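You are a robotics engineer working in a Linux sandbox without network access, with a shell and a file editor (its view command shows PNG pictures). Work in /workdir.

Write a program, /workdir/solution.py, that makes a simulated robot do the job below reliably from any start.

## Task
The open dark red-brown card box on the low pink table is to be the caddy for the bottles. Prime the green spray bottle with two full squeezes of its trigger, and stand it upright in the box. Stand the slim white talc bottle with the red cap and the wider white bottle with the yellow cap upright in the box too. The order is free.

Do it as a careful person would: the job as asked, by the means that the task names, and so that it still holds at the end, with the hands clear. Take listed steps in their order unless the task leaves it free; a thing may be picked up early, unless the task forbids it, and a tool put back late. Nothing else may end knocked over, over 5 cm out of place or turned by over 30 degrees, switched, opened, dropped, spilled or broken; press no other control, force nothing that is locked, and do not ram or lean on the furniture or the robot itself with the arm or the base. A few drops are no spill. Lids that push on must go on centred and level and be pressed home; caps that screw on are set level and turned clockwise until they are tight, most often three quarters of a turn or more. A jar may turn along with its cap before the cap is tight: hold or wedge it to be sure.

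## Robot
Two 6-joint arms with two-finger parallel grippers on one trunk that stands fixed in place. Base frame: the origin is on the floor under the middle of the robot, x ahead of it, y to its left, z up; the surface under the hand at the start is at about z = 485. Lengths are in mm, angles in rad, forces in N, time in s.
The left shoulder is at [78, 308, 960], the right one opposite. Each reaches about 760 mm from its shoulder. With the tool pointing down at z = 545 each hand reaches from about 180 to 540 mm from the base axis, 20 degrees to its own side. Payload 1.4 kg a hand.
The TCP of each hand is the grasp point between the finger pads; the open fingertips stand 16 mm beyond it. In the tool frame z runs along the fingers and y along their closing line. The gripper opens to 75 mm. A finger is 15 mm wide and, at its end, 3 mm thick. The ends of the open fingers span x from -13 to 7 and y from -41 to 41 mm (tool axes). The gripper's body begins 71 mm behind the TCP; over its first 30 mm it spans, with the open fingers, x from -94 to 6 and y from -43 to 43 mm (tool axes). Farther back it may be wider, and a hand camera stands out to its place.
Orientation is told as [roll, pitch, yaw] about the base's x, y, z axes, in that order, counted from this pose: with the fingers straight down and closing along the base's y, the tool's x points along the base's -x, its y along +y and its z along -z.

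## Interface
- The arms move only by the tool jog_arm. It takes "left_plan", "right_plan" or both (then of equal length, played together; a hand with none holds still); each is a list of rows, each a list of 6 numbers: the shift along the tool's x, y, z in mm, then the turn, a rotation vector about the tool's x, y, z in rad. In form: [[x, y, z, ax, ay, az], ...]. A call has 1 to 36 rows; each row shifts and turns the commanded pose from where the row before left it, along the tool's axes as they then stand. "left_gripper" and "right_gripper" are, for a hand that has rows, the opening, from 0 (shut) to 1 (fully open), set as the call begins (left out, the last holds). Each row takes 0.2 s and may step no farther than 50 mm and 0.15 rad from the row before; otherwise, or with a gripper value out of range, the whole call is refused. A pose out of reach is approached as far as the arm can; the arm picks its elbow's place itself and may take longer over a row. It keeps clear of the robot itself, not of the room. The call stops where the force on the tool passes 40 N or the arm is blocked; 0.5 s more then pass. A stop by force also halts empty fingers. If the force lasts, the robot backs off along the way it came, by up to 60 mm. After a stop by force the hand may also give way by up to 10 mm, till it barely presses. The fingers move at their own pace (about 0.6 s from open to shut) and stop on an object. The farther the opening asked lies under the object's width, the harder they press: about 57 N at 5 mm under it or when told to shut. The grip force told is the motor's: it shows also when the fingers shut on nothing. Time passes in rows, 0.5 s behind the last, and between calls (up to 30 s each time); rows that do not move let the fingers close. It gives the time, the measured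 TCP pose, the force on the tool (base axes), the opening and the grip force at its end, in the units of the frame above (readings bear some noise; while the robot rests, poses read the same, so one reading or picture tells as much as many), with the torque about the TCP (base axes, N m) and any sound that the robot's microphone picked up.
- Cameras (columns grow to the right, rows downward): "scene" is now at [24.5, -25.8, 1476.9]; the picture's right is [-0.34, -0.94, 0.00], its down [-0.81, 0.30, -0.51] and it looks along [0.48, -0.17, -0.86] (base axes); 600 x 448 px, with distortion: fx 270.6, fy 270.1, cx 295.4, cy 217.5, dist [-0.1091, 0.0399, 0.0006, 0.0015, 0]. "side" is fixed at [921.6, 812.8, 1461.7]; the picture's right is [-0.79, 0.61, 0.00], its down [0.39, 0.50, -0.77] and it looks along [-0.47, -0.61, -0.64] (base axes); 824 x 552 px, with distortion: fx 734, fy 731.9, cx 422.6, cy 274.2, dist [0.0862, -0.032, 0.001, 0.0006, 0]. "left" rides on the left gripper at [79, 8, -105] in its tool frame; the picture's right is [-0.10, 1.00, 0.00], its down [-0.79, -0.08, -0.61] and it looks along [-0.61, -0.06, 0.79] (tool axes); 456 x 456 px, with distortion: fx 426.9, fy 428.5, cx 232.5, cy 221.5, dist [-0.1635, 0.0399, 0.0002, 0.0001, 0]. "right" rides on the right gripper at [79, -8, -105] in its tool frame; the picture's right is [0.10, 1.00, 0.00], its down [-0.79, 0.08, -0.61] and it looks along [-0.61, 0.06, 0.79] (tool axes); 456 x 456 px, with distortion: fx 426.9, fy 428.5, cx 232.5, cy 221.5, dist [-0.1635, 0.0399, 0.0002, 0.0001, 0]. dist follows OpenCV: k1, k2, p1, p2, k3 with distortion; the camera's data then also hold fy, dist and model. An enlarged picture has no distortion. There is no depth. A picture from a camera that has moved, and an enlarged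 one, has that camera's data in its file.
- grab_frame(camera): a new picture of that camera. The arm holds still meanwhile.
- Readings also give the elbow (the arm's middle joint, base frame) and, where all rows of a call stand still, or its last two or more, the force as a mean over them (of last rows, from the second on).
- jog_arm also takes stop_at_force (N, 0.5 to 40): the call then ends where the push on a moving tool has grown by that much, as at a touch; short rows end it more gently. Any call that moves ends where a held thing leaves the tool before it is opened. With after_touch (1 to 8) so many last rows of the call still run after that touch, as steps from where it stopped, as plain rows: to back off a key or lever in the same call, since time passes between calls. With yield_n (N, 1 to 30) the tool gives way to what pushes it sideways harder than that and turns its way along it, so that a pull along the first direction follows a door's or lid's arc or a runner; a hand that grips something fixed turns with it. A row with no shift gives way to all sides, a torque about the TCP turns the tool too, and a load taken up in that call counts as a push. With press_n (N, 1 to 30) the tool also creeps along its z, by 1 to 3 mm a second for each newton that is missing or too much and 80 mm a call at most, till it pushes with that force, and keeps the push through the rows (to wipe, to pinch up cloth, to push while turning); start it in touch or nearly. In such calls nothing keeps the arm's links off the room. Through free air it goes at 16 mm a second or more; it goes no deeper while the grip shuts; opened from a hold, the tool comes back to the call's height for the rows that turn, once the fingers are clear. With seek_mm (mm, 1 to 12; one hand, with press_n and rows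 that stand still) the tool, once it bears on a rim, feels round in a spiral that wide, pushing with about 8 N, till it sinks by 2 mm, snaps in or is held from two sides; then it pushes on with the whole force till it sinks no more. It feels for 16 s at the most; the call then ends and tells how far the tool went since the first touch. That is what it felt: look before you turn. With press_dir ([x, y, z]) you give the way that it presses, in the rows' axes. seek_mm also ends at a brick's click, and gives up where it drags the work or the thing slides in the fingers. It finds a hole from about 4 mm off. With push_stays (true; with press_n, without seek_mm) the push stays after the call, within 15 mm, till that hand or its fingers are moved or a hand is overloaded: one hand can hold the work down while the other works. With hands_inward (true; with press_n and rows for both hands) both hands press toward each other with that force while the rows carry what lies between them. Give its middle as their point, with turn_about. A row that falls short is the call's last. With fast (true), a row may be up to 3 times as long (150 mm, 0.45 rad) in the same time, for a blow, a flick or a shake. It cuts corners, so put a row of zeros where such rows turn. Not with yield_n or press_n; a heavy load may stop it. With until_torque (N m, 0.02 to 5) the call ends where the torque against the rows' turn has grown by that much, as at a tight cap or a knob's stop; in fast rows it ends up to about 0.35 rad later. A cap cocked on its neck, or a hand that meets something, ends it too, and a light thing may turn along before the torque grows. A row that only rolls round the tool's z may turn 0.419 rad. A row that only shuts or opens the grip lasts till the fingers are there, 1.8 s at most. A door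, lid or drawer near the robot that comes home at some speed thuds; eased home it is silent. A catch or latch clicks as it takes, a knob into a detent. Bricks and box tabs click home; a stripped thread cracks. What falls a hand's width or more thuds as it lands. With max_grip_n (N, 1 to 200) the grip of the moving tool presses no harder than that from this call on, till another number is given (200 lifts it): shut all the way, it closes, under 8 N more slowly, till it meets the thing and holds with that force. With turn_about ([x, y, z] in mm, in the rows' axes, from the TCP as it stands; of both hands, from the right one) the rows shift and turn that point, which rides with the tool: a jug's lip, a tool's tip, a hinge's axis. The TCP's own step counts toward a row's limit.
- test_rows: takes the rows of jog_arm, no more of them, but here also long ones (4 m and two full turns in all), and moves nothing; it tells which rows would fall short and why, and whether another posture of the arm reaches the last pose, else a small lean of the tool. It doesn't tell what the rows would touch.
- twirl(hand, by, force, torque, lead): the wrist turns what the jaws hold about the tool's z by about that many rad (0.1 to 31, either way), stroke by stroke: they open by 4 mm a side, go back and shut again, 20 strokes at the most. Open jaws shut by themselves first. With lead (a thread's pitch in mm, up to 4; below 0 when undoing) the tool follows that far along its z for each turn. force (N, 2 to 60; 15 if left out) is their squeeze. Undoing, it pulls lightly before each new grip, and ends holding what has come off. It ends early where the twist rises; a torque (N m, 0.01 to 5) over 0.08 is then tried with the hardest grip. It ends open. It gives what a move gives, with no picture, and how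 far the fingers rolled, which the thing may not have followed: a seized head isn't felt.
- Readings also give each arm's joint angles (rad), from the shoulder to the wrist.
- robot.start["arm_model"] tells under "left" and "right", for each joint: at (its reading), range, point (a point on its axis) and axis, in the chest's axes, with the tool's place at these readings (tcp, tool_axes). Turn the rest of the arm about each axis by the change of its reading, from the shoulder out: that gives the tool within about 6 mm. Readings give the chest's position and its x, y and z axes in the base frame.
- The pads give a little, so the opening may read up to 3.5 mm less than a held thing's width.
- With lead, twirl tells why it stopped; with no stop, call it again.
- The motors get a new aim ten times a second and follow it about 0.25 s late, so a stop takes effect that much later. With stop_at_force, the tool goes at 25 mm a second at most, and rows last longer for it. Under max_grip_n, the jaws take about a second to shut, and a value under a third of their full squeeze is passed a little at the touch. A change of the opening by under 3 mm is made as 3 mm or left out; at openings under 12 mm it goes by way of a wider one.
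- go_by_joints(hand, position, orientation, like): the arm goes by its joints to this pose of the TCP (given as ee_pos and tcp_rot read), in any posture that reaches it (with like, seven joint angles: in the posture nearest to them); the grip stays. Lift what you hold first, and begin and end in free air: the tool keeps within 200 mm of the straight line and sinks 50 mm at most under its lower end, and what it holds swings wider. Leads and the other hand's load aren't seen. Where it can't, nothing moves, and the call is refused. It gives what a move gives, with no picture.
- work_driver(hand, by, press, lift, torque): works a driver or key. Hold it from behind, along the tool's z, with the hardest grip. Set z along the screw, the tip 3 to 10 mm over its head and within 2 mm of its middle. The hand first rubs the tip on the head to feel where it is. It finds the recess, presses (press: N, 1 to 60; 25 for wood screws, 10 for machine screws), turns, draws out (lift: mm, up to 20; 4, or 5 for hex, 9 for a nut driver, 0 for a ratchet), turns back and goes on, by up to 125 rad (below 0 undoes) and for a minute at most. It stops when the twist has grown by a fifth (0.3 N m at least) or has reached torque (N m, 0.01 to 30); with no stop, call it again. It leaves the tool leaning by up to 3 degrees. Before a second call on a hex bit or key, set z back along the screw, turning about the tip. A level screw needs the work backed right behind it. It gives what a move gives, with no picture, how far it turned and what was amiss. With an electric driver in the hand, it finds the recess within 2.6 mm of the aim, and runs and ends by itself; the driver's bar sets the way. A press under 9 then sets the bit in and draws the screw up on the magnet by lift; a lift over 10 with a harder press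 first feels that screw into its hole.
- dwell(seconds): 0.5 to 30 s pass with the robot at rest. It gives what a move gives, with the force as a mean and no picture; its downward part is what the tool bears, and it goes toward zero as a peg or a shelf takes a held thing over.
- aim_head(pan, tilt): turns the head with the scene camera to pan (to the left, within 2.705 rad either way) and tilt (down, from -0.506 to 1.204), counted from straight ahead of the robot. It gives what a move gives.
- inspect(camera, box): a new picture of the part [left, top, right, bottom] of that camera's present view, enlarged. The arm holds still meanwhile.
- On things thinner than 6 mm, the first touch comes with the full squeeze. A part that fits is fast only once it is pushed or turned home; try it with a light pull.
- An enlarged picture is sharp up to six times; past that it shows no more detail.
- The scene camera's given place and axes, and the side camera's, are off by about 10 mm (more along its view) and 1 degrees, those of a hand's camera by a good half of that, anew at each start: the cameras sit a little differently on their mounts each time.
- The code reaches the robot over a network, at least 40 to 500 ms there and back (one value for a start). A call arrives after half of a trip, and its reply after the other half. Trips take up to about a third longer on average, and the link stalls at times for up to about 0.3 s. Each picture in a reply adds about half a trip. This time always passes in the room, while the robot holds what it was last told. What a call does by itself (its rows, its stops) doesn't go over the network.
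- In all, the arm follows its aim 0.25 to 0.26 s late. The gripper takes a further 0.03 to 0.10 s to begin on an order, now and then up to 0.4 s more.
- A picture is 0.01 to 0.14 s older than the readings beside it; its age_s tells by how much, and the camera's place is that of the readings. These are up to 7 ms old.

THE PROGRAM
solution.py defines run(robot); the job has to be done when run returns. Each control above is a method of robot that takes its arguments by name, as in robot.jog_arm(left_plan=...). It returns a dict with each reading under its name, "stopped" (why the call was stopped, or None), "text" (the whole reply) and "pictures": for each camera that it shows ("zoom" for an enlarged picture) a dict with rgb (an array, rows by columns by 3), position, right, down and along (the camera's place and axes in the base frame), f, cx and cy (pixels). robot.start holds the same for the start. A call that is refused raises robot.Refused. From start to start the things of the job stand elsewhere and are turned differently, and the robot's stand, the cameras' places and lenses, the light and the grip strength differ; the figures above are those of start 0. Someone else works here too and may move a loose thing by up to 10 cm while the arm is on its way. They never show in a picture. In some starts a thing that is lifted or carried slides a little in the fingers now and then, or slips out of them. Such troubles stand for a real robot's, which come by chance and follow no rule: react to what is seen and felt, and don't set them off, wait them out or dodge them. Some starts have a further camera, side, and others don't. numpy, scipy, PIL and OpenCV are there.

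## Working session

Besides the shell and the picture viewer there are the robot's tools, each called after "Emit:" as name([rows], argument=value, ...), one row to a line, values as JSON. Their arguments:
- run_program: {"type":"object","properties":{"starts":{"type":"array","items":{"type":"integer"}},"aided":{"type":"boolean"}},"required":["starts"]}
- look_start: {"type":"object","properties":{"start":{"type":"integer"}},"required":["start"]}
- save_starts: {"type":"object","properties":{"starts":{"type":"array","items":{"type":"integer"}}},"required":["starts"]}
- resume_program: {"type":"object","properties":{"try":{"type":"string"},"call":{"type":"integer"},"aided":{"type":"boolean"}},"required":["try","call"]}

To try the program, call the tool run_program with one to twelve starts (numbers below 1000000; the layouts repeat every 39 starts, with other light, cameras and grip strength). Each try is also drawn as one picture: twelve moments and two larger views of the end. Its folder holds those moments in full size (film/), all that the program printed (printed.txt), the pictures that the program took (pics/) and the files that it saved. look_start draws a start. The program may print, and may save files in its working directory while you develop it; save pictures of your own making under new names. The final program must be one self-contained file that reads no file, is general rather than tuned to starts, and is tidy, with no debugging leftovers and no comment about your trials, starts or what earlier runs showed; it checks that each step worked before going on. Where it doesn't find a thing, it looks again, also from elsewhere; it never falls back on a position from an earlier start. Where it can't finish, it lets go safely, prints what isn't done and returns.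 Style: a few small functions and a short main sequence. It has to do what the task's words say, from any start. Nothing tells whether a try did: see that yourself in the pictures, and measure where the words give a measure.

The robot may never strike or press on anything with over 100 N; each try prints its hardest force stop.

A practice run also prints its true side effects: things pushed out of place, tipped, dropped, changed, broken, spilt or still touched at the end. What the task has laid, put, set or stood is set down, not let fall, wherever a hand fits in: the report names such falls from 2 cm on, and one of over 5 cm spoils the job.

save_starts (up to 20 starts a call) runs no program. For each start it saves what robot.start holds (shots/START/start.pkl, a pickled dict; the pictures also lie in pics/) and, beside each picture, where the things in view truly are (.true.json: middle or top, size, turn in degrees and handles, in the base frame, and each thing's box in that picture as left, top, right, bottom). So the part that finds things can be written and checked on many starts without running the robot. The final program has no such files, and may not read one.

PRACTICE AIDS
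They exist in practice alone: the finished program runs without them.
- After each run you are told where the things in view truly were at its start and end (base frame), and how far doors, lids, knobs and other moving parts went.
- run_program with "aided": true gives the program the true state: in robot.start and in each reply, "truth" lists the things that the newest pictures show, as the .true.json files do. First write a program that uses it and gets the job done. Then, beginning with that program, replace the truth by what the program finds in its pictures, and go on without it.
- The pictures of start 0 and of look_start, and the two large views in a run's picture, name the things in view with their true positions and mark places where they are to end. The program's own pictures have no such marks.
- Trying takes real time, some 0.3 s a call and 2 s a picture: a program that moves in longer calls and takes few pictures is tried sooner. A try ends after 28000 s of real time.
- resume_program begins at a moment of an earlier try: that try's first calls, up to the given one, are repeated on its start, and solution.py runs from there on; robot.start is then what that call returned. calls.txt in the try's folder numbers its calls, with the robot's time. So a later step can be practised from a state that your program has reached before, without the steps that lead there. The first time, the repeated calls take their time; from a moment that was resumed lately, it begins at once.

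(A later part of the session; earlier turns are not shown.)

Emit:
run_program(starts=[599,600,601,602,606,607,608,609,610,613,629,632])

```text
start 599: the program ran to its end; ended at 455 s after 233 calls; force stops 0; side effects: none; picture: runs/053_start599/film.png
truly, at the start (base frame, mm): water spray bottle trigger middle [522.0, 54.0, 665.0], turned to -0.0 degrees (shut 0.0, open 20.0); water spray bottle middle [496.0, 37.0, 597.0], turned -147.0 degrees; gift case top [585.0, -114.0, 489.0], turned -92.0 degrees; talc bottle middle [382.0, -146.0, 538.0], turned -161.0 degrees; micellar water bottle middle [397.0, -4.0, 551.0], turned 16.0 degrees; white silk posy middle [317.0, -283.0, 597.0], turned 45.0 degrees; flask cap middle [129.0, -235.0, 703.0], turned 45.0 degrees; lid middle [397.0, -4.0, 612.0], turned 16.0 degrees; talc bottle cap middle [382.0, -146.0, 585.0], turned -161.0 degrees; small vase middle [322.0, -286.0, 533.0], turned 45.0 degrees; vacuum flask middle [129.0, -235.0, 596.0], turned 45.0 degrees; bubble tissue box middle [163.0, -456.0, 533.0], turned 42.0 degrees; keepsake box middle [585.0, -114.0, 510.0], turned -92.0 degrees
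truly, at the end (base frame, mm): water spray bottle trigger middle [643.0, -68.0, 669.0], turned to -0.0 degrees (shut 0.0, open 20.0); water spray bottle middle [620.0, -89.0, 601.0], turned -138.0 degrees; gift case top [585.0, -114.0, 489.0], turned -92.0 degrees; talc bottle middle [545.0, -69.0, 542.0], turned -83.0 degrees; micellar water bottle middle [548.0, -143.0, 555.0], turned -37.0 degrees; white silk posy middle [317.0, -283.0, 597.0], turned 45.0 degrees; flask cap middle [129.0, -235.0, 703.0], turned 45.0 degrees; bubble tissue box middle [163.0, -456.0, 533.0], turned 42.0 degrees; small vase middle [322.0, -286.0, 533.0], turned 45.0 degrees; vacuum flask middle [129.0, -235.0, 596.0], turned 45.0 degrees
truly, parts that move: water spray bottle trigger turns from 0 (shut) to 20 (open) degrees: -0 at the start, -0 to 20 on the way, -0 at the end

start 600: the program ran to its end; ended at 405 s after 235 calls; force stops 0; side effects: none; picture: runs/053_start600/film.png
truly, at the start (base frame, mm): water spray bottle trigger middle [389.0, 152.0, 665.0], turned to -0.0 degrees (shut 0.0, open 20.0); water spray bottle middle [365.0, 134.0, 597.0], turned -143.0 degrees; gift case top [571.0, 48.0, 489.0], turned 16.0 degrees; talc bottle middle [387.0, -159.0, 538.0], turned -75.0 degrees; micellar water bottle middle [322.0, -92.0, 551.0], turned 19.0 degrees; lid middle [322.0, -92.0, 612.0], turned 19.0 degrees; talc bottle cap middle [387.0, -159.0, 585.0], turned -75.0 degrees; flask cap middle [358.0, -346.0, 703.0], turned 90.0 degrees; white silk posy middle [525.0, -247.0, 597.0], turned 90.0 degrees; vacuum flask middle [358.0, -346.0, 596.0], turned 90.0 degrees; small vase middle [530.0, -246.0, 533.0], turned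 90.0 degrees; keepsake box middle [571.0, 48.0, 510.0], turned 16.0 degrees
truly, at the end (base frame, mm): water spray bottle trigger middle [621.0, 70.0, 669.0], turned to -0.0 degrees (shut 0.0, open 20.0); water spray bottle middle [597.0, 52.0, 601.0], turned -142.0 degrees; gift case top [571.0, 48.0, 489.0], turned 16.0 degrees; talc bottle middle [549.0, -11.0, 542.0], turned -10.0 degrees; micellar water bottle middle [533.0, 80.0, 555.0], turned 102.0 degrees; flask cap middle [358.0, -346.0, 703.0], turned 90.0 degrees; soft handbag middle [531.0, 700.0, 823.0]; vacuum flask middle [358.0, -346.0, 596.0], turned 90.0 degrees; white silk posy middle [525.0, -247.0, 597.0], turned 90.0 degrees; pink shoulder strap middle [612.0, 698.0, 782.0]; bubble tissue box middle [538.0, -478.0, 533.0], turned 87.0 degrees
truly, parts that move: water spray bottle trigger turns from 0 (shut) to 20 (open) degrees: -0 at the start, -0 to 20 on the way, -0 at the end

start 601: the program ran to its end; ended at 475 s after 231 calls; force stops 0; side effects: none; picture: runs/053_start601/film.png
truly, at the start (base frame, mm): water spray bottle trigger middle [338.0, 84.0, 665.0], turned to -0.0 degrees (shut 0.0, open 20.0); water spray bottle middle [368.0, 80.0, 597.0], turned -8.0 degrees; gift case top [543.0, -192.0, 489.0], turned -130.0 degrees; talc bottle middle [248.0, -182.0, 538.0], turned -132.0 degrees; micellar water bottle middle [445.0, -6.0, 551.0], turned -102.0 degrees; white silk posy middle [314.0, -287.0, 597.0], turned 45.0 degrees; lid middle [445.0, -6.0, 612.0], turned -102.0 degrees; talc bottle cap middle [248.0, -182.0, 585.0], turned -132.0 degrees; small vase middle [318.0, -290.0, 533.0], turned 45.0 degrees; flask cap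 middle [126.0, -239.0, 703.0], turned 45.0 degrees; keepsake box middle [543.0, -192.0, 510.0], turned -130.0 degrees; vacuum flask middle [126.0, -239.0, 596.0], turned 45.0 degrees; bubble tissue box middle [160.0, -460.0, 533.0], turned 42.0 degrees
truly, at the end (base frame, mm): water spray bottle trigger middle [581.0, -197.0, 669.0], turned to -0.0 degrees (shut 0.0, open 20.0); water spray bottle middle [557.0, -177.0, 601.0], turned 140.0 degrees; gift case top [543.0, -192.0, 489.0], turned -130.0 degrees; talc bottle middle [493.0, -202.0, 542.0], turned -77.0 degrees; micellar water bottle middle [553.0, -245.0, 555.0], turned 135.0 degrees; white silk posy middle [314.0, -287.0, 597.0], turned 45.0 degrees; flask cap middle [126.0, -239.0, 703.0], turned 45.0 degrees; lid middle [553.0, -245.0, 616.0], turned 135.0 degrees; small vase middle [318.0, -290.0, 533.0], turned 45.0 degrees; talc bottle cap middle [493.0, -202.0, 589.0], turned -77.0 degrees; bubble tissue box middle [160.0, -460.0, 533.0], turned 42.0 degrees; vacuum flask middle [126.0, -239.0, 596.0], turned 45.0 degrees
truly, parts that move: water spray bottle trigger turns from 0 (shut) to 20 (open) degrees: -0 at the start, -0 to 20 on the way, -0 at the end

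start 602: the program ran to its end; ended at 516 s after 215 calls; force stops 0; side effects: none; picture: runs/053_start602/film.png
truly, at the start (base frame, mm): water spray bottle trigger middle [624.0, 86.0, 665.0], turned to -0.0 degrees (shut 0.0, open 20.0); water spray bottle middle [634.0, 57.0, 597.0], turned -71.0 degrees; gift case top [679.0, -151.0, 489.0], turned -43.0 degrees; talc bottle middle [438.0, -49.0, 538.0], turned 55.0 degrees; micellar water bottle middle [400.0, 18.0, 551.0], turned -42.0 degrees; flask cap middle [231.0, -231.0, 703.0], turned 45.0 degrees; white silk posy middle [419.0, -279.0, 597.0], turned 45.0 degrees; vacuum flask middle [231.0, -231.0, 596.0], turned 45.0 degrees; talc bottle cap middle [438.0, -49.0, 585.0], turned 55.0 degrees; lid middle [400.0, 18.0, 612.0], turned -42.0 degrees; small vase middle [423.0, -282.0, 533.0], turned 45.0 degrees; bubble tissue box middle [265.0, -452.0, 533.0], turned 42.0 degrees; keepsake box middle [679.0, -151.0, 510.0], turned -43.0 degrees
truly, at the end (base frame, mm): water spray bottle trigger middle [685.0, -93.0, 669.0], turned to -0.0 degrees (shut 0.0, open 20.0); water spray bottle middle [688.0, -123.0, 601.0], turned -85.0 degrees; gift case top [680.0, -151.0, 489.0], turned -43.0 degrees; talc bottle middle [628.0, -160.0, 542.0], turned 60.0 degrees; micellar water bottle middle [679.0, -203.0, 555.0], turned -127.0 degrees; flask cap middle [231.0, -231.0, 703.0], turned 45.0 degrees; white silk posy middle [419.0, -279.0, 597.0], turned 45.0 degrees; vacuum flask middle [231.0, -231.0, 596.0], turned 45.0 degrees; bubble tissue box middle [265.0, -452.0, 533.0], turned 42.0 degrees; small vase middle [423.0, -282.0, 533.0], turned 45.0 degrees
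truly, parts that move: water spray bottle trigger turns from 0 (shut) to 20 (open) degrees: -0 at the start, -0 to 20 on the way, -0 at the end; desk lamp switch slides from 0 (shut) to 2 (open) mm: -0 at the start, -0 to -0 on the way, -0 at the end
Trouble: the talc bottle isn't where it was

start 606: the program ran to its end; ended at 560 s after 287 calls; force stops 0; side effects: none; picture: runs/053_start606/film.png
truly, at the start (base frame, mm): water spray bottle trigger middle [414.0, 153.0, 665.0], turned to -0.0 degrees (shut 0.0, open 20.0); water spray bottle middle [430.0, 127.0, 597.0], turned -58.0 degrees; gift case top [568.0, -110.0, 489.0], turned 127.0 degrees; talc bottle middle [301.0, -66.0, 538.0], turned 64.0 degrees; micellar water bottle middle [402.0, -69.0, 551.0], turned 128.0 degrees; white silk posy middle [347.0, -253.0, 597.0], turned 45.0 degrees; lid middle [402.0, -69.0, 612.0], turned 128.0 degrees; talc bottle cap middle [301.0, -66.0, 585.0], turned 64.0 degrees; flask cap middle [159.0, -206.0, 703.0], turned 45.0 degrees; small vase middle [351.0, -257.0, 533.0], turned 45.0 degrees; vacuum flask middle [159.0, -206.0, 596.0], turned 45.0 degrees; keepsake box middle [568.0, -110.0, 510.0], turned 127.0 degrees; bubble tissue box middle [193.0, -426.0, 533.0], turned 42.0 degrees
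truly, at the end (base frame, mm): water spray bottle trigger middle [592.0, -135.0, 669.0], turned to -0.0 degrees (shut 0.0, open 20.0); water spray bottle middle [597.0, -105.0, 601.0], turned 81.0 degrees; gift case top [568.0, -110.0, 489.0], turned 127.0 degrees; talc bottle middle [558.0, -172.0, 542.0], turned 73.0 degrees; micellar water bottle middle [514.0, -107.0, 555.0], turned 112.0 degrees; white silk posy middle [347.0, -253.0, 597.0], turned 45.0 degrees; flask cap middle [159.0, -206.0, 703.0], turned 45.0 degrees; bubble tissue box middle [193.0, -426.0, 533.0], turned 42.0 degrees; small vase middle [351.0, -257.0, 533.0], turned 45.0 degrees; vacuum flask middle [159.0, -206.0, 596.0], turned 45.0 degrees
truly, parts that move: water spray bottle trigger turns from 0 (shut) to 20 (open) degrees: -0 at the start, -0 to 20 on the way, -0 at the end
Trouble: the spray bottle is out of reach that way

start 607: the program ran to its end; ended at 411 s after 223 calls; force stops 0; side effects: none; picture: runs/053_start607/film.png
truly, at the start (base frame, mm): water spray bottle trigger middle [582.0, 115.0, 665.0], turned to -0.0 degrees (shut 0.0, open 20.0); water spray bottle middle [608.0, 129.0, 597.0], turned 28.0 degrees; gift case top [661.0, -67.0, 489.0], turned -82.0 degrees; talc bottle middle [440.0, 7.0, 538.0], turned 73.0 degrees; micellar water bottle middle [506.0, 70.0, 551.0], turned 35.0 degrees; flask cap middle [296.0, -140.0, 703.0], turned 45.0 degrees; white silk posy middle [484.0, -188.0, 597.0], turned 45.0 degrees; vacuum flask middle [296.0, -140.0, 596.0], turned 45.0 degrees; lid middle [506.0, 70.0, 612.0], turned 35.0 degrees; talc bottle cap middle [440.0, 7.0, 585.0], turned 73.0 degrees; small vase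 middle [488.0, -191.0, 533.0], turned 45.0 degrees; bubble tissue box middle [329.0, -361.0, 533.0], turned 42.0 degrees; keepsake box middle [661.0, -67.0, 510.0], turned -82.0 degrees
truly, at the end (base frame, mm): water spray bottle trigger middle [620.0, -79.0, 669.0], turned to -0.0 degrees (shut 0.0, open 20.0); water spray bottle middle [650.0, -85.0, 601.0], turned -12.0 degrees; talc bottle middle [613.0, -34.0, 542.0], turned 94.0 degrees; micellar water bottle middle [686.0, -27.0, 555.0], turned 25.0 degrees; flask cap middle [296.0, -140.0, 703.0], turned 45.0 degrees; bubble tissue box middle [329.0, -361.0, 533.0], turned 42.0 degrees; white silk posy middle [484.0, -188.0, 597.0], turned 45.0 degrees; vacuum flask middle [296.0, -140.0, 596.0], turned 45.0 degrees
truly, parts that move: water spray bottle trigger turns from 0 (shut) to 20 (open) degrees: -0 at the start, -0 to 20 on the way, -0 at the end; desk lamp switch slides from 0 (shut) to 2 (open) mm: -0 at the start, -0 to -0 on the way, -0 at the end

start 608: the program ran to its end; ended at 470 s after 262 calls; force stops 0; side effects: none; picture: runs/053_start608/film.png
truly, at the start (base frame, mm): water spray bottle trigger middle [405.0, 165.0, 665.0], turned to -0.0 degrees (shut 0.0, open 20.0); water spray bottle middle [428.0, 144.0, 597.0], turned -43.0 degrees; gift case top [529.0, -280.0, 489.0], turned -87.0 degrees; talc bottle middle [301.0, -125.0, 538.0], turned 140.0 degrees; micellar water bottle middle [309.0, -12.0, 551.0], turned -141.0 degrees; white silk posy middle [263.0, -337.0, 597.0], turned 45.0 degrees; lid middle [309.0, -12.0, 612.0], turned -141.0 degrees; talc bottle cap middle [301.0, -125.0, 585.0], turned 140.0 degrees; small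 vase middle [267.0, -341.0, 533.0], turned 45.0 degrees; keepsake box middle [529.0, -280.0, 510.0], turned -87.0 degrees; vacuum flask middle [75.0, -290.0, 596.0], turned 45.0 degrees
truly, at the end (base frame, mm): water spray bottle trigger middle [513.0, -313.0, 669.0], turned to -0.0 degrees (shut 0.0, open 20.0); water spray bottle middle [540.0, -300.0, 601.0], turned 25.0 degrees; gift case top [529.0, -280.0, 489.0], turned -87.0 degrees; talc bottle middle [481.0, -327.0, 542.0], turned -57.0 degrees; micellar water bottle middle [488.0, -250.0, 555.0], turned 159.0 degrees; white silk posy middle [263.0, -337.0, 597.0], turned 45.0 degrees; talc bottle cap middle [481.0, -327.0, 589.0], turned -57.0 degrees; lid middle [488.0, -250.0, 616.0], turned 159.0 degrees; small vase middle [267.0, -341.0, 533.0], turned 45.0 degrees; vacuum flask middle [75.0, -290.0, 596.0], turned 45.0 degrees; bubble tissue box middle [109.0, -511.0, 533.0], turned 42.0 degrees
truly, parts that move: water spray bottle trigger turns from 0 (shut) to 20 (open) degrees: -0 at the start, -0 to 20 on the way, -0 at the end
Trouble: the spray bottle is out of reach that way

start 609: the program ran to its end; ended at 418 s after 225 calls; force stops 0; side effects: none; picture: runs/053_start609/film.png
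truly, at the start (base frame, mm): water spray bottle trigger middle [599.0, 180.0, 665.0], turned to -0.0 degrees (shut 0.0, open 20.0); water spray bottle middle [571.0, 192.0, 597.0], turned 156.0 degrees; gift case top [606.0, -117.0, 489.0], turned 176.0 degrees; talc bottle middle [301.0, 66.0, 538.0], turned -39.0 degrees; micellar water bottle middle [425.0, -63.0, 551.0], turned -169.0 degrees; lid middle [425.0, -63.0, 612.0], turned -169.0 degrees; white silk posy middle [361.0, -240.0, 597.0], turned 45.0 degrees; flask cap middle [172.0, -192.0, 703.0], turned 45.0 degrees; small vase middle [365.0, -243.0, 533.0], turned 45.0 degrees; talc bottle cap middle [301.0, 66.0, 585.0], turned -39.0 degrees; vacuum flask middle [172.0, -192.0, 596.0], turned 45.0 degrees; keepsake box middle [606.0, -117.0, 510.0], turned 176.0 degrees; bubble tissue box middle [206.0, -413.0, 533.0], turned 42.0 degrees
truly, at the end (base frame, mm): water spray bottle trigger middle [653.0, -81.0, 669.0], turned to -0.0 degrees (shut 0.0, open 20.0); water spray bottle middle [629.0, -100.0, 601.0], turned -141.0 degrees; gift case top [606.0, -117.0, 489.0], turned 176.0 degrees; talc bottle middle [577.0, -60.0, 542.0], turned -166.0 degrees; micellar water bottle middle [568.0, -153.0, 555.0], turned -174.0 degrees; white silk posy middle [361.0, -240.0, 597.0], turned 45.0 degrees; flask cap middle [172.0, -192.0, 703.0], turned 45.0 degrees; bubble tissue box middle [206.0, -413.0, 533.0], turned 42.0 degrees; small vase middle [365.0, -243.0, 533.0], turned 45.0 degrees; vacuum flask middle [172.0, -192.0, 596.0], turned 45.0 degrees
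truly, parts that move: water spray bottle trigger turns from 0 (shut) to 20 (open) degrees: -0 at the start, -0 to 20 on the way, -0 at the end

start 610: the program ran to its end; ended at 455 s after 244 calls; force stops 0; side effects: none; picture: runs/053_start610/film.png
truly, at the start (base frame, mm): water spray bottle trigger middle [448.0, 186.0, 665.0], turned to -0.0 degrees (shut 0.0, open 20.0); water spray bottle middle [474.0, 203.0, 597.0], turned 32.0 degrees; gift case top [643.0, -23.0, 489.0], turned 86.0 degrees; talc bottle middle [231.0, -23.0, 538.0], turned 66.0 degrees; micellar water bottle middle [395.0, 49.0, 551.0], turned 16.0 degrees; flask cap middle [229.0, -136.0, 703.0], turned 45.0 degrees; white silk posy middle [417.0, -183.0, 597.0], turned 45.0 degrees; lid middle [395.0, 49.0, 612.0], turned 16.0 degrees; talc bottle cap middle [231.0, -23.0, 585.0], turned 66.0 degrees; vacuum flask middle [229.0, -136.0, 596.0], turned 45.0 degrees; small vase middle [421.0, -187.0, 533.0], turned 45.0 degrees; bubble tissue box middle [263.0, -356.0, 533.0], turned 42.0 degrees; keepsake box middle [643.0, -23.0, 510.0], turned 86.0 degrees
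truly, at the end (base frame, mm): water spray bottle trigger middle [627.0, -45.0, 669.0], turned to -0.0 degrees (shut 0.0, open 20.0); water spray bottle middle [658.0, -46.0, 601.0], turned -2.0 degrees; gift case top [643.0, -23.0, 489.0], turned 86.0 degrees; talc bottle middle [600.0, -70.0, 542.0], turned 158.0 degrees; micellar water bottle middle [606.0, 14.0, 555.0], turned 52.0 degrees; flask cap middle [229.0, -136.0, 703.0], turned 45.0 degrees; white silk posy middle [417.0, -183.0, 597.0], turned 45.0 degrees; bubble tissue box middle [263.0, -356.0, 533.0], turned 42.0 degrees; vacuum flask middle [229.0, -136.0, 596.0], turned 45.0 degrees
truly, parts that move: water spray bottle trigger turns from 0 (shut) to 20 (open) degrees: -0 at the start, -0 to 20 on the way, -0 at the end

start 613: the program ran to its end; ended at 555 s after 266 calls; force stops 0; side effects: none; picture: runs/053_start613/film.png
truly, at the start (base frame, mm): water spray bottle trigger middle [558.0, 237.0, 665.0], turned to -0.0 degrees (shut 0.0, open 20.0); water spray bottle middle [582.0, 218.0, 597.0], turned -38.0 degrees; gift case top [644.0, 18.0, 489.0], turned 97.0 degrees; talc bottle middle [284.0, -67.0, 538.0], turned 56.0 degrees; micellar water bottle middle [366.0, 34.0, 551.0], turned 24.0 degrees; white silk posy middle [418.0, -253.0, 597.0], turned 45.0 degrees; lid middle [366.0, 34.0, 612.0], turned 24.0 degrees; flask cap middle [230.0, -206.0, 703.0], turned 45.0 degrees; talc bottle cap middle [284.0, -67.0, 585.0], turned 56.0 degrees; vacuum flask middle [230.0, -206.0, 596.0], turned 45.0 degrees; small vase middle [422.0, -257.0, 533.0], turned 45.0 degrees; keepsake box middle [644.0, 18.0, 510.0], turned 97.0 degrees;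 bubble tissue box middle [264.0, -426.0, 533.0], turned 42.0 degrees
truly, at the end (base frame, mm): water spray bottle trigger middle [641.0, 33.0, 669.0], turned to -0.0 degrees (shut 0.0, open 20.0); water spray bottle middle [665.0, 14.0, 601.0], turned -38.0 degrees; gift case top [644.0, 17.0, 489.0], turned 97.0 degrees; talc bottle middle [598.0, 50.0, 542.0], turned 143.0 degrees; micellar water bottle middle [611.0, -25.0, 555.0], turned 92.0 degrees; flask cap middle [230.0, -206.0, 703.0], turned 45.0 degrees; white silk posy middle [418.0, -253.0, 597.0], turned 45.0 degrees; bubble tissue box middle [264.0, -426.0, 533.0], turned 42.0 degrees; vacuum flask middle [230.0, -206.0, 596.0], turned 45.0 degrees; small vase middle [422.0, -257.0, 533.0], turned 45.0 degrees
truly, parts that move: water spray bottle trigger turns from 0 (shut) to 20 (open) degrees: -0 at the start, -0 to 20 on the way, -0 at the end
Trouble: the fingers didn't get the spray bottle
Trouble: there is no room to put the spray bottle down

start 629: the program ran to its end; ended at 430 s after 263 calls; force stops 0; side effects: none; picture: runs/053_start629/film.png
truly, at the start (base frame, mm): water spray bottle trigger middle [491.0, 107.0, 665.0], turned to -0.0 degrees (shut 0.0, open 20.0); water spray bottle middle [517.0, 123.0, 597.0], turned 31.0 degrees; gift case top [581.0, -81.0, 489.0], turned -143.0 degrees; talc bottle middle [423.0, -24.0, 538.0], turned -64.0 degrees; micellar water bottle middle [363.0, 51.0, 551.0], turned -68.0 degrees; white silk posy middle [396.0, -255.0, 597.0], turned 45.0 degrees; flask cap middle [208.0, -208.0, 703.0], turned 45.0 degrees; talc bottle cap middle [423.0, -24.0, 585.0], turned -64.0 degrees; lid middle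 [363.0, 51.0, 612.0], turned -68.0 degrees; vacuum flask middle [208.0, -208.0, 596.0], turned 45.0 degrees; small vase middle [400.0, -259.0, 533.0], turned 45.0 degrees; keepsake box middle [581.0, -81.0, 510.0], turned -143.0 degrees; bubble tissue box middle [242.0, -429.0, 533.0], turned 42.0 degrees
truly, at the end (base frame, mm): water spray bottle trigger middle [583.0, -33.0, 669.0], turned to -0.0 degrees (shut 0.0, open 20.0); water spray bottle middle [601.0, -57.0, 601.0], turned -52.0 degrees; gift case top [581.0, -81.0, 489.0], turned -143.0 degrees; talc bottle middle [578.0, -160.0, 542.0], turned -87.0 degrees; micellar water bottle middle [532.0, -69.0, 555.0], turned -84.0 degrees; flask cap middle [208.0, -208.0, 703.0], turned 45.0 degrees; white silk posy middle [396.0, -255.0, 597.0], turned 45.0 degrees; bubble tissue box middle [242.0, -429.0, 533.0], turned 42.0 degrees; vacuum flask middle [208.0, -208.0, 596.0], turned 45.0 degrees; small vase middle [400.0, -259.0, 533.0], turned 45.0 degrees
truly, parts that move: water spray bottle trigger turns from 0 (shut) to 20 (open) degrees: -0 at the start, -0 to 20 on the way, -0 at the end
Trouble: the left arm was stopped: stopped in row 7 (left hand): the held thing left the tool; the commanded pose is now the measured one

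start 632: the program ran to its end; ended at 539 s after 265 calls; force stops 0; side effects: none; picture: runs/053_start632/film.png
truly, at the start (base frame, mm): water spray bottle trigger middle [581.0, 154.0, 665.0], turned to -0.0 degrees (shut 0.0, open 20.0); water spray bottle middle [600.0, 129.0, 597.0], turned -54.0 degrees; gift case top [678.0, -83.0, 489.0], turned -77.0 degrees; talc bottle middle [307.0, -122.0, 538.0], turned -21.0 degrees; micellar water bottle middle [535.0, 33.0, 551.0], turned 176.0 degrees; white silk posy middle [406.0, -195.0, 597.0], turned 45.0 degrees; flask cap middle [218.0, -147.0, 703.0], turned 45.0 degrees; talc bottle cap middle [307.0, -122.0, 585.0], turned -21.0 degrees; vacuum flask middle [218.0, -147.0, 596.0], turned 45.0 degrees; small vase middle [410.0, -198.0, 533.0], turned 45.0 degrees; lid middle [535.0, 33.0, 612.0], turned 176.0 degrees; bubble tissue box middle [252.0, -368.0, 533.0], turned 42.0 degrees; keepsake box middle [678.0, -83.0, 510.0], turned -77.0 degrees
truly, at the end (base frame, mm): water spray bottle trigger middle [673.0, -54.0, 669.0], turned to -0.0 degrees (shut 0.0, open 20.0); water spray bottle middle [703.0, -59.0, 601.0], turned -9.0 degrees; gift case top [678.0, -83.0, 489.0], turned -77.0 degrees; talc bottle middle [629.0, -58.0, 542.0], turned 49.0 degrees; micellar water bottle middle [658.0, -126.0, 555.0], turned 139.0 degrees; flask cap middle [218.0, -147.0, 703.0], turned 45.0 degrees; white silk posy middle [406.0, -195.0, 597.0], turned 45.0 degrees; bubble tissue box middle [252.0, -368.0, 533.0], turned 42.0 degrees
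truly, parts that move: water spray bottle trigger turns from 0 (shut) to 20 (open) degrees: -0 at the start, -0 to 20 on the way, -0 at the end; desk lamp switch slides from 0 (shut) to 2 (open) mm: -0 at the start, -0 to -0 on the way, -0 at the end
Trouble: the spray bottle is out of reach that way
```

```bash
cd /workdir && sed -n 1,420p solution.py
```

```text
"""Prime the spray bottle and stand it, the talc bottle and the wide bottle upright in the card box.

The head camera maps the table. Each hand's own camera then guides that hand and teaches it how far its readings
are off. Grasps, places and paths are chosen among many candidates by their room and the joints' range.
Lengths are in mm, angles in rad; poses are 4 x 4 matrices, a thing's with its origin in the middle of its foot.
"""
from collections import namedtuple
from functools import reduce
from itertools import product

import cv2
import numpy as np
from numpy.linalg import inv, norm
from scipy.optimize import least_squares
from scipy.spatial import ConvexHull
from scipy.spatial.transform import Rotation

TABLE = 485.0
UP = np.array([0.0, 0.0, 1.0])
TOOL_DOWN = np.diag([-1.0, 1.0, -1.0])


class Trouble(Exception):
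    """A step didn't work out, and the table has to be looked at again."""


def require(condition, complaint):
    if not condition:
        raise Trouble(complaint)


# ---------------------------------------------------------------- poses and the arms' geometry

BASE = {"left": np.array([60.0, 300.0, 960.0]), "right": np.array([60.0, -300.0, 960.0])}
SHOULDER, UPPER, FORE, CRANK, WRIST = 20.0, 264.0, 252.2, 0.2402, 74.0
WRIST_TO_TCP = np.array([44.5, 0.0, 166.0])
LOW = np.array([-2.5, -1.49, 0.5, -1.49, -1.49, -2.01])
HIGH = np.array([2.5, 2.01, 3.0, 1.49, 1.49, 2.01])
SPARE_RANGE = 0.03


def turn(vector):
    vector = np.asarray(vector, float)
    return Rotation.from_rotvec(vector.reshape(-1, 3)).as_matrix().reshape(vector.shape + (3,))


def about(axis, angle):
    return turn(np.multiply.outer(angle, np.eye(3)["xyz".index(axis)]))


def pose(position=(0, 0, 0), rotation=np.eye(3)):
    position, rotation = np.asarray(position, float), np.asarray(rotation, float)
    T = np.zeros(np.broadcast_shapes(position.shape[:-1], rotation.shape[:-2]) + (4, 4))
    T[..., :3, :3], T[..., :3, 3], T[..., 3, 3] = rotation, position, 1
    return T


def apply(T, points):
    return points @ np.swapaxes(T[..., :3, :3], -1, -2) + T[..., None, :3, 3]


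def dot(a, b):
    return (a * b).sum(-1)


def grid(*axes):
    return [values.ravel() for values in np.meshgrid(*axes, indexing="ij")]


def step_between(A, B):
    D = inv(A) @ B
    return np.concatenate([D[..., :3, 3], Rotation.from_matrix(D[..., :3, :3]).as_rotvec()], -1)


def stepped(A, step):
    return A @ pose(step[..., :3], turn(step[..., 3:]))


def apart(A, B):
    """How far two poses differ, a turn counting as what it does at a hand's length."""
    step = step_between(A, B)
    return max(norm(step[:3]), 100 * norm(step[3:]))


def tool_axes(heading, tilt):
    """Fingers closing level and leaning from straight down toward the heading."""
    return about("z", heading) @ about("y", -tilt) @ TOOL_DOWN


def arm_joints(side, q):
    """Where the elbow and the two wrist joints are."""
    point, points = BASE[side] + about("z", q[..., 0]) @ [SHOULDER, 0, 0], []
    for length, angle in ((UPPER, q[..., 1]), (FORE, q[..., 1:3].sum(-1) - CRANK), (WRIST, q[..., 1:4].sum(-1))):
        point = point + length * np.stack([np.sin(angle) * np.cos(q[..., 0]), np.sin(angle) * np.sin(q[..., 0]),
                                           np.cos(angle)], -1)
        points.append(point)
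    return points


def forward(side, q):
    R = about("z", q[..., 0]) @ about("y", q[..., 1:4].sum(-1)) @ about("x", -q[..., 4]) @ about("z", q[..., 5])
    return pose(arm_joints(side, q)[-1] + R @ WRIST_TO_TCP, R)


def inverse(side, T):
    """The joint angles for tool poses; the elbow comes out straight where they are out of reach."""
    x, z = T[..., :3, 0], T[..., :3, 2]
    w = T[..., :3, 3] - T[..., :3, :3] @ WRIST_TO_TCP - BASE[side]
    swing = np.arctan2(w[..., 1], w[..., 0])
    out = np.stack([np.cos(swing), np.sin(swing), 0 * swing], -1)
    pitch = np.arctan2(dot(z, out), z[..., 2]) % (2 * np.pi)
    r = dot(w, out) - SHOULDER - WRIST * np.sin(pitch)
    h = w[..., 2] - WRIST * np.cos(pitch)
    bend = np.arccos(np.clip((r * r + h * h - UPPER ** 2 - FORE ** 2) / (2 * UPPER * FORE), -1, 1))
    lift = np.arctan2(r, h) - np.arctan2(FORE * np.sin(bend), UPPER + FORE * np.cos(bend))
    unrolled = out * np.cos(pitch)[..., None] - UP * np.sin(pitch)[..., None]
    roll = np.arctan2(dot(x, np.cross(z, unrolled)), dot(x, unrolled))
    yaw = np.arcsin(np.clip(dot(z, np.cross(UP, out)), -1, 1))
    return np.stack([swing, lift, bend + CRANK, pitch - lift - bend - CRANK, yaw, roll], -1)


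def read_pose(reply, side):
    return pose(reply[side + "_ee_pos"], Rotation.from_euler("xyz", reply[side + "_tcp_rot"]).as_matrix() @ TOOL_DOWN)


# ---------------------------------------------------------------- pictures

class View:
    """A picture without distortion, with its camera's pose and its colours measured against the table's."""

    def __init__(self, picture):
        self.K = np.array([[picture["f"], 0, picture["cx"]], [0, picture.get("fy", picture["f"]), picture["cy"]], [0, 0, 1]])
        self.rgb = np.ascontiguousarray(picture["rgb"])
        if "dist" in picture:
            self.rgb = cv2.undistort(self.rgb, self.K, np.asarray(picture["dist"], float))
        axes = np.array([picture["right"], picture["down"], picture["along"]]).T
        self.pose = pose(picture["position"], Rotation.from_matrix(axes).as_matrix())
        image = cv2.GaussianBlur(self.rgb.astype(np.float32), (0, 0), 1.0) + 2
        r, g, b = np.moveaxis(image * 150 / table_colour(image), -1, 0)
        red, blue = np.log(r / g), np.log(b / g)
        tones = np.log(cv2.GaussianBlur(self.rgb.astype(np.float32), (0, 0), 0.8) + 15)
        self.grey, self.tones = g, tones @ np.float32([[0.3, 1.2, 0], [0.5, -1.2, -1], [0.2, 0, 1]])
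        self.hidden = np.pad(np.zeros(np.array(g.shape) - 10, np.uint8), 5, constant_values=1)
        self.masks = {name: mask.astype(np.uint8) for name, mask in {
            "red": (red > 0.5) & (r - g > 48) & (blue > -0.25),
            "yellow": (red > -0.2) & (red < 0.26) & (blue < -0.55) & (g > 50),
            "orange": (red > 0.24) & (red < 1.0) & (blue < -0.6) & (r > 85),
            "green": (red < -0.35) & (blue < -0.15) & (g > 15),
            "maroon": (red + blue > 0.17) & (blue > -0.1) & (r - g < 48) & (g < 100),
            "salmon": (red > 0.18) & (red < 0.6) & (blue < -0.06) & (blue > -0.45) & (r > 55),
            "leaf": (red + blue < -0.08) & (red > -0.45) & (red < 0.02) & (blue > -0.6),
            "white": (np.abs(red) < 0.2) & (np.abs(blue) < 0.25) & (g > 35),
            "pale": (np.abs(red) < 0.15) & (np.abs(blue) < 0.15) & (g > 65),
        }.items()}

    def project(self, points):
        local = (points - self.pose[:3, 3]) @ self.pose[:3, :3]
        return local[..., :2] / np.maximum(local[..., 2:], 15) * self.K.diagonal()[:2] + self.K[:2, 2]

    def ray(self, pixel):
        return self.pose[:3, :3] @ np.linalg.solve(self.K, [pixel[0], pixel[1], 1])

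    def at_height(self, pixel, z):
        ray = self.ray(pixel)
        return self.pose[:3, 3] + ray * (z - self.pose[2, 3]) / min(ray[2], -1e-3)

    def depth(self, point):
        return dot(point - self.pose[:3, 3], self.pose[:3, 2])

    def hide(self, *parts):
        """Leave out of account what lies behind these convex parts."""
        for corners in parts:
            self.hidden |= grow(fill(np.zeros_like(self.hidden), self, corners), 7)


def table_colour(image):
    """The pinkest of the picture's bright, nearly grey colours."""
    pixels = image[::4, ::4].reshape(-1, 3)
    red, blue = np.log(pixels[:, ::2] / pixels[:, 1:2]).T
    pale = (pixels[:, 1] > 0.6 * np.percentile(pixels[:, 1], 90)) & (np.abs(red) < 0.3) & (np.abs(blue) < 0.25)
    if pale.sum() < 100:
        return np.array([155.0, 143.0, 143.0])
    pink = (red + blue)[pale]
    return np.median(pixels[pale][pink >= np.percentile(pink, 65)], 0)


def grow(mask, radius):
    return cv2.dilate(mask, cv2.getStructuringElement(cv2.MORPH_ELLIPSE, (2 * int(radius) + 1,) * 2))


def rings(*levels):
    """Corner points of a round convex part, from (height, radius) or (height, half length, half width)."""
    a = np.linspace(0, 2 * np.pi, 24, endpoint=False)
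    return np.vstack([np.c_[r[0] * np.cos(a), r[-1] * np.sin(a), z + 0 * a] for z, *r in levels])


def slab(half_width, *outline):
    return np.array([[x, y, z] for x, z in outline for y in (-half_width, half_width)], float)


# Each thing as convex parts with their colours; the first part is the one by which it is spotted.
SHAPES = {
    "talc": [("red", rings((90, 15), (108.5, 15), (110, 13.5))), ("white", rings((0, 14), (2, 15), (90, 15)))],
    "wide": [("yellow", rings((118, 14), (134, 14), (136, 12))), ("white", rings((110, 11), (118, 11))),
             ("white", rings((0, 22), (3, 24), (84, 24), (94, 21), (110, 11)))],
    "box": [("maroon", slab(82.5, (-75, 0), (75, 0), (75, 50), (-75, 50)))],
    "flask": [("salmon", rings((0, 31), (185, 32))), ("white", rings((185, 32), (202, 30), (230, 30), (234, 27)))],
    "spray": [("green", rings((0, 37, 23), (4, 40.5, 26), (78, 40.5, 26), (95, 36, 24), (138, 13.3, 13.3))),
              ("green", rings((138, 13.3), (161, 13.3))),
              ("orange", rings((161, 16.3), (180, 16.3))), ("orange", rings((180, 10.5), (192, 10.5))),
              ("orange", slab(6, (-41, 201), (-32, 199), (-38.5, 175), (-46, 176))),
              ("orange", slab(6, (-46, 176), (-38.5, 175), (-38, 155), (-43.5, 155))),
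              ("orange", slab(7, (-57.5, 206), (-43.5, 206), (-43.5, 220), (-57.5, 220))),
              ("white", slab(11, (-43.5, 202), (-17, 197), (-17, 225), (-43.5, 225))),
              ("white", slab(11, (-17, 197), (15, 189), (15, 225), (-17, 225))),
              ("white", slab(11, (15, 189), (35, 181), (40.5, 186), (36, 212), (22, 225), (15, 225)))],
}
TITLES = {"talc": "talc bottle", "wide": "wide bottle", "spray": "spray bottle", "box": "box"}
LYING_HEIGHT = {"talc": 15, "wide": 24, "spray": 26}
BOTTLES, ROUND = ("wide", "talc", "spray"), ("talc", "wide", "flask")
LEAST_MATCH, CLEAR_MATCH, PLUMB = 0.3, 0.44, 0.98
FINGER = np.array([[-26, 37.5, -10], [-15.5, 37.5, 3], [-4.3, 37.5, 14], [5.5, 37.5, 14.5], [5.5, 39, 15],
                   [5.5, 40.4, 15], [5.5, 42.8, 1], [5.5, 45.2, -11], [5.5, 49, -20]])
JAW = np.vstack([FINGER, [[-80, 37.5, -71], [5.5, 37.5, -71], [5.5, 62, -71]]])
PALM, PLATE = slab(60, (-94, -71), (6, -71), (-94, -90), (6, -90)), slab(410, (-100, 893), (150, 893))

Fit = namedtuple("Fit", "pose move spread match")


def centre_of(T, name):
    return apply(T, np.vstack([part for _, part in SHAPES[name]])).mean(0)


def upright(T):
    return T[2, 2] > PLUMB


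def outline(view, corners):
    """Those corners of a convex part that lie on its outline, in their order."""
    return corners[cv2.convexHull(view.project(corners).astype(np.float32), returnPoints=False)[:, 0]]


def fill(image, view, corners, value=1):
    return cv2.fillConvexPoly(image, view.project(outline(view, corners)).round().astype(np.int32), int(value))


def paint(view, name, T):
    """For each pixel, the number of the thing's colour that should show there."""
    labels = np.zeros_like(view.hidden)
    for colour, part in sorted(SHAPES[name], key=lambda entry: -norm(apply(T, entry[1]).mean(0) - view.pose[:3, 3])):
        fill(labels, view, apply(T, part), 1 + list(view.masks).index(colour))
    return labels


def sample(image, pixels):
    pixels = pixels.astype(np.float32)
    return cv2.remap(image, pixels[..., 0], pixels[..., 1], cv2.INTER_LINEAR, borderMode=cv2.BORDER_REPLICATE)


def rim(view, name, T):
    """Points on the visible outlines of the thing's colours, with their normals in the picture and their colours."""
    points, normals, colours = [], [], []
    for colour, part in SHAPES[name]:
        corners = outline(view, apply(T, part))
        sides = np.roll(view.project(corners), -1, 0) - view.project(corners)
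        ends = np.r_[0, norm(sides, axis=1).cumsum()]
        side, share = np.divmod(np.interp(np.arange(0, ends[-1], 3), ends, np.arange(len(ends))), 1)
        side = side.astype(int) % len(sides)
        points.append(corners[side] + share[:, None] * (np.roll(corners, -1, 0) - corners)[side])
        normals.append(sides[side, ::-1] * [1, -1] / (norm(sides[side], axis=1, keepdims=True) + 1e-9))
        colours += [list(view.masks).index(colour)] * len(side)
    points, normals, colours = np.vstack(points), np.vstack(normals), np.array(colours)
    pixels, labels = view.project(points), paint(view, name, T)
    last = np.array(labels.shape[::-1]) - 1
    inner, outer = (tuple((pixels + way * normals).round().astype(int).clip(0, last).T[::-1]) for way in (-2, 2))
    shown = (labels[inner] == colours + 1) & (labels[outer] != colours + 1) & (view.hidden[outer] == 0)
    return points[shown], normals[shown], colours[shown]


def edges(view, pixels, normals, colours, steps):
    """For each rim point and each step along its normal, how much it looks like the edge of that colour."""
    def across(image, way, aside=0):
        beside = pixels + aside * normals[:, ::-1] * [1, -1]
        return sample(image, beside[:, None] + (steps + way)[:, None] * normals[:, None])

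    change = norm(sum(across(view.tones, 1.2, aside) - across(view.tones, -1.2, aside) for aside in (-2, 0, 2)), axis=2) / 3
    peak = change >= np.maximum(np.roll(change, 1, 1), np.roll(change, -1, 1))
    inside, outside = np.zeros((2,) + change.shape)
    for index, (colour, mask) in enumerate(view.masks.items()):
        if (own := colours == index).any():
            inside[own] = np.maximum(across(mask, -2), across(mask, -3.5))[own]
            outside[own] = across(mask, 3)[own] * (colour != "white")
    return peak * change ** 2 / (change ** 2 + 0.06 ** 2) * (0.15 + 0.85 * inside) * (1 - 0.6 * outside)


def align(view, name, T, reach):
    """The shift across the view, by reach at most, at which the thing's colours match best."""
    depth = max(view.depth(centre_of(T, name)), 50)
    pad = int(np.clip(reach * view.K[0, 0] / depth / 2, 1, 110))
    score, labels = np.zeros((2 * pad + 1,) * 2, np.float32), paint(view, name, T)[::2, ::2]
    for index, (colour, mask) in enumerate(view.masks.items()):
        inside = (labels == index + 1).astype(np.uint8)
        if colour != "white" and inside.any():
            x, y, width, height = cv2.boundingRect(grow(inside, 3))
            template = (2.0 * inside - grow(inside, 3))[y:y + height, x:x + width] / np.sqrt(inside.sum() + 10)
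            window = np.pad(mask[::2, ::2], pad)[y:y + height + 2 * pad, x:x + width + 2 * pad]
            score += cv2.matchTemplate(window.astype(np.float32), template.astype(np.float32), cv2.TM_CCORR)
    away = np.linspace(-1, 1, 2 * pad + 1) ** 2
    where = cv2.minMaxLoc((score + 0.01) * (1 - 0.15 * (away + away[:, None])))[3]
    return view.pose[:3, :2] @ (2.0 * (np.array(where) - pad)) * depth / view.K[0, 0]


def fit(view, name, T, spread, shift, rounds=((5, 4, 3), (3, 2, 1.5), (1.5, 1.2, 1.2))):
    """Move the thing until its outline lies on edges of the picture; spread is the covariance of that move.

    Gives the pose, the move (shift and turn about the thing's centre), its covariance and how well it all matches.
    """
    centre, move = centre_of(T, name), np.r_[shift, 0, 0, 0]
    grain = max(1, 0.6 * view.K[0, 0] / max(view.depth(centre), 50))

    def moved():
        return pose(centre + move[:3], turn(move[3:])) @ pose(-centre) @ T

    for tolerances in grain * np.array(rounds):
        points, normals, colours = rim(view, name, moved())
        if len(points) < 12:
            return Fit(T, move, spread, 0.0)
        pixels, steps, first = view.project(points), np.arange(-4, 4, 0.2) * tolerances[0], move
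        evidence = edges(view, pixels, normals, colours, steps)
        white = colours == list(view.masks).index("white")
        share = np.where(white, 1 / (white.sum() + 20), 1 / ((~white).sum() + 20))
        share /= share.sum()
        nudges = [axis for axis in np.eye(3)] + [np.cross(axis, points - centre - move[:3]) for axis in np.eye(3)]
        J = np.stack([dot(view.project(points + 1e-3 * nudge) - pixels, normals) / 1e-3 for nudge in nudges], 1)
        for tolerance in np.repeat(tolerances, 2):
            offsets = steps - (J @ (move - first))[:, None]
            votes = evidence * np.exp(-0.5 * (offsets / tolerance) ** 2)
            weights = min(len(points) / 3, 30) * share / (votes.sum(1) + 0.2) / grain ** 2
            information = J.T @ (J * (weights * votes.sum(1))[:, None]) + inv(spread)
            move = move + np.linalg.solve(information, J.T @ (weights * dot(votes, offsets)) - np.linalg.solve(spread, move))
    return Fit(moved(), move, inv(information), share @ votes.max(1))


def looseness(name, T, astray):
    """The covariance of the pose of a thing that may be this far astray on the table."""
    lean = 0.003 if name == "box" else 0.02 if upright(T) else 0.1
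    return np.diag([astray, astray, 1.5 if upright(T) else 4, lean, lean, min(astray / 100, 0.2)]) ** 2


def merit(found, spread):
    return found.match - found.move @ inv(spread) @ found.move / 200


def track(view, name, T, spread):
    """The fit of a thing that is expected at T, begun there and where its colours are, whichever is better."""
    shifts = np.zeros(3), align(view, name, T, 4 * np.sqrt(spread[:3, :3].diagonal().max()))
    return max((fit(view, name, T, spread, shift) for shift in shifts), key=lambda found: merit(found, spread))


def likelihood(views, name, T):
    """How well these views bear a pose out; one in which it is hidden says nothing either way."""
    spread = looseness(name, T, 8)
    fits = [track(view, name, T, spread) for view in views]
    return 0.2 * upright(T) + sum(merit(found, spread) - 0.4 for found in fits if found.match)


def leaning(view, name, T):
    """For a bottle that seems to stand at T, a leaning pose that matches the view clearly better, or None."""
    top, standing = apply(T, SHAPES[name][0][1]).mean(0), track(view, name, T, looseness(name, T, 10))
    tipped = pose(top, turn(rings((0, 0.3))[::3])) @ pose(-top) @ standing.pose
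    fits = [fit(view, name, seed, looseness(name, seed, 5), np.zeros(3)) for seed in tipped]
    best = max(fits, key=lambda found: found.match)
    return best.pose if not upright(best.pose) and best.match > standing.match + 0.12 else None


def in_work_area(point):
    return 40 < point[0] < 800 and abs(point[1]) < 540


def stances(name):
    """The ways in which the thing can stand, then those of lying and of leaning, with its foot over the origin."""
    yaws = np.radians(np.arange(0, 360, 15))
    yield pose(TABLE * UP, about("z", yaws[:1 if name in ROUND else 12 if name == "box" else None]))
    for leans in ([90], [70, 45]) if name in BOTTLES else ():
        yaw, lean = grid(yaws, np.radians(leans if name in ROUND else np.r_[leans, np.negative(leans)]))
        yield pose(np.outer(TABLE + LYING_HEIGHT[name] * abs(np.sin(lean)), UP), about("z", yaw) @ about("x", lean))


def detect(view, name, choice):
    """The best fit of the thing in one of these stances anywhere in the view, as far off as its size says, or None."""
    colour, part = SHAPES[name][0]
    count, labels = cv2.connectedComponents(grow(view.masks[colour], 3))
    seeds = []
    for pixels in (np.argwhere((labels == label) & (view.masks[colour] > 0))[:, ::-1] for label in range(1, count)):
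        for stance in choice if len(pixels) > 20 else ():
            middle = apply(stance, part).mean(0)
            T = pose(view.at_height(pixels.mean(0), middle[2]) - middle) @ stance
            area = cv2.contourArea(view.project(outline(view, apply(T, part))).astype(np.float32))
            if in_work_area(T[:3, 3]) and 0.12 * area < len(pixels) < 2 * area:
                ray, spread = (T[:3, 3] - view.pose[:3, 3]) * 0.02, looseness(name, T, 30)
                spread[:3, :3] += np.outer(ray, ray)
                shift = align(view, name, T, 30)
                seeds.append((fit(view, name, T, spread, shift, [(3,)]).match, T, spread, shift))
    fits = [fit(view, name, *seed[1:]) for seed in sorted(seeds, key=lambda seed: -seed[0])[:6]]
    return max((found for found in fits if found.match > CLEAR_MATCH and stands_out(view, name, found.pose)),
               key=lambda found: found.match, default=None)


def stands_out(view, name, T):
    """Whether enough of the thing is in view, with the table or the box round it rather than more of its colour."""
    inside = (paint(view, name, T) > 0).astype(np.uint8)
    border = (grow(inside, 10) > grow(inside, 3)) & (view.hidden == 0)
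    hull = view.project(outline(view, apply(T, np.vstack([part for _, part in SHAPES[name]]))))
    return ((inside > view.hidden).sum() > 0.4 * cv2.contourArea(hull.astype(np.float32)) and border.any()
            and (view.masks["pale"] | view.masks["maroon"])[border].mean() > 0.3
            and view.masks[SHAPES[name][0][0]][border].mean() < 0.15)


def spot(view, name):
    """Poses on the table that the thing may have by this view: standing, lying and leaning."""
```

```bash
cd /workdir && for s in 602 606 613 629; do echo "== $s"; cat runs/053_start$s/printed.txt; done; ls runs/053_start613; grep -n -i "left the tool\|stopped" runs/053_start*/calls.txt | cut -c1-220 | head
```

```text
== 602
Trouble: the talc bottle isn't where it was
== 606
Trouble: the spray bottle is out of reach that way
== 613
Trouble: the fingers didn't get the spray bottle
Trouble: there is no room to put the spray bottle down
== 629
Trouble: the left arm was stopped: stopped in row 7 (left hand): the held thing left the tool; the commanded pose is now the measured one
calls.txt
film
film.png
pics
printed.txt
solution.py
```

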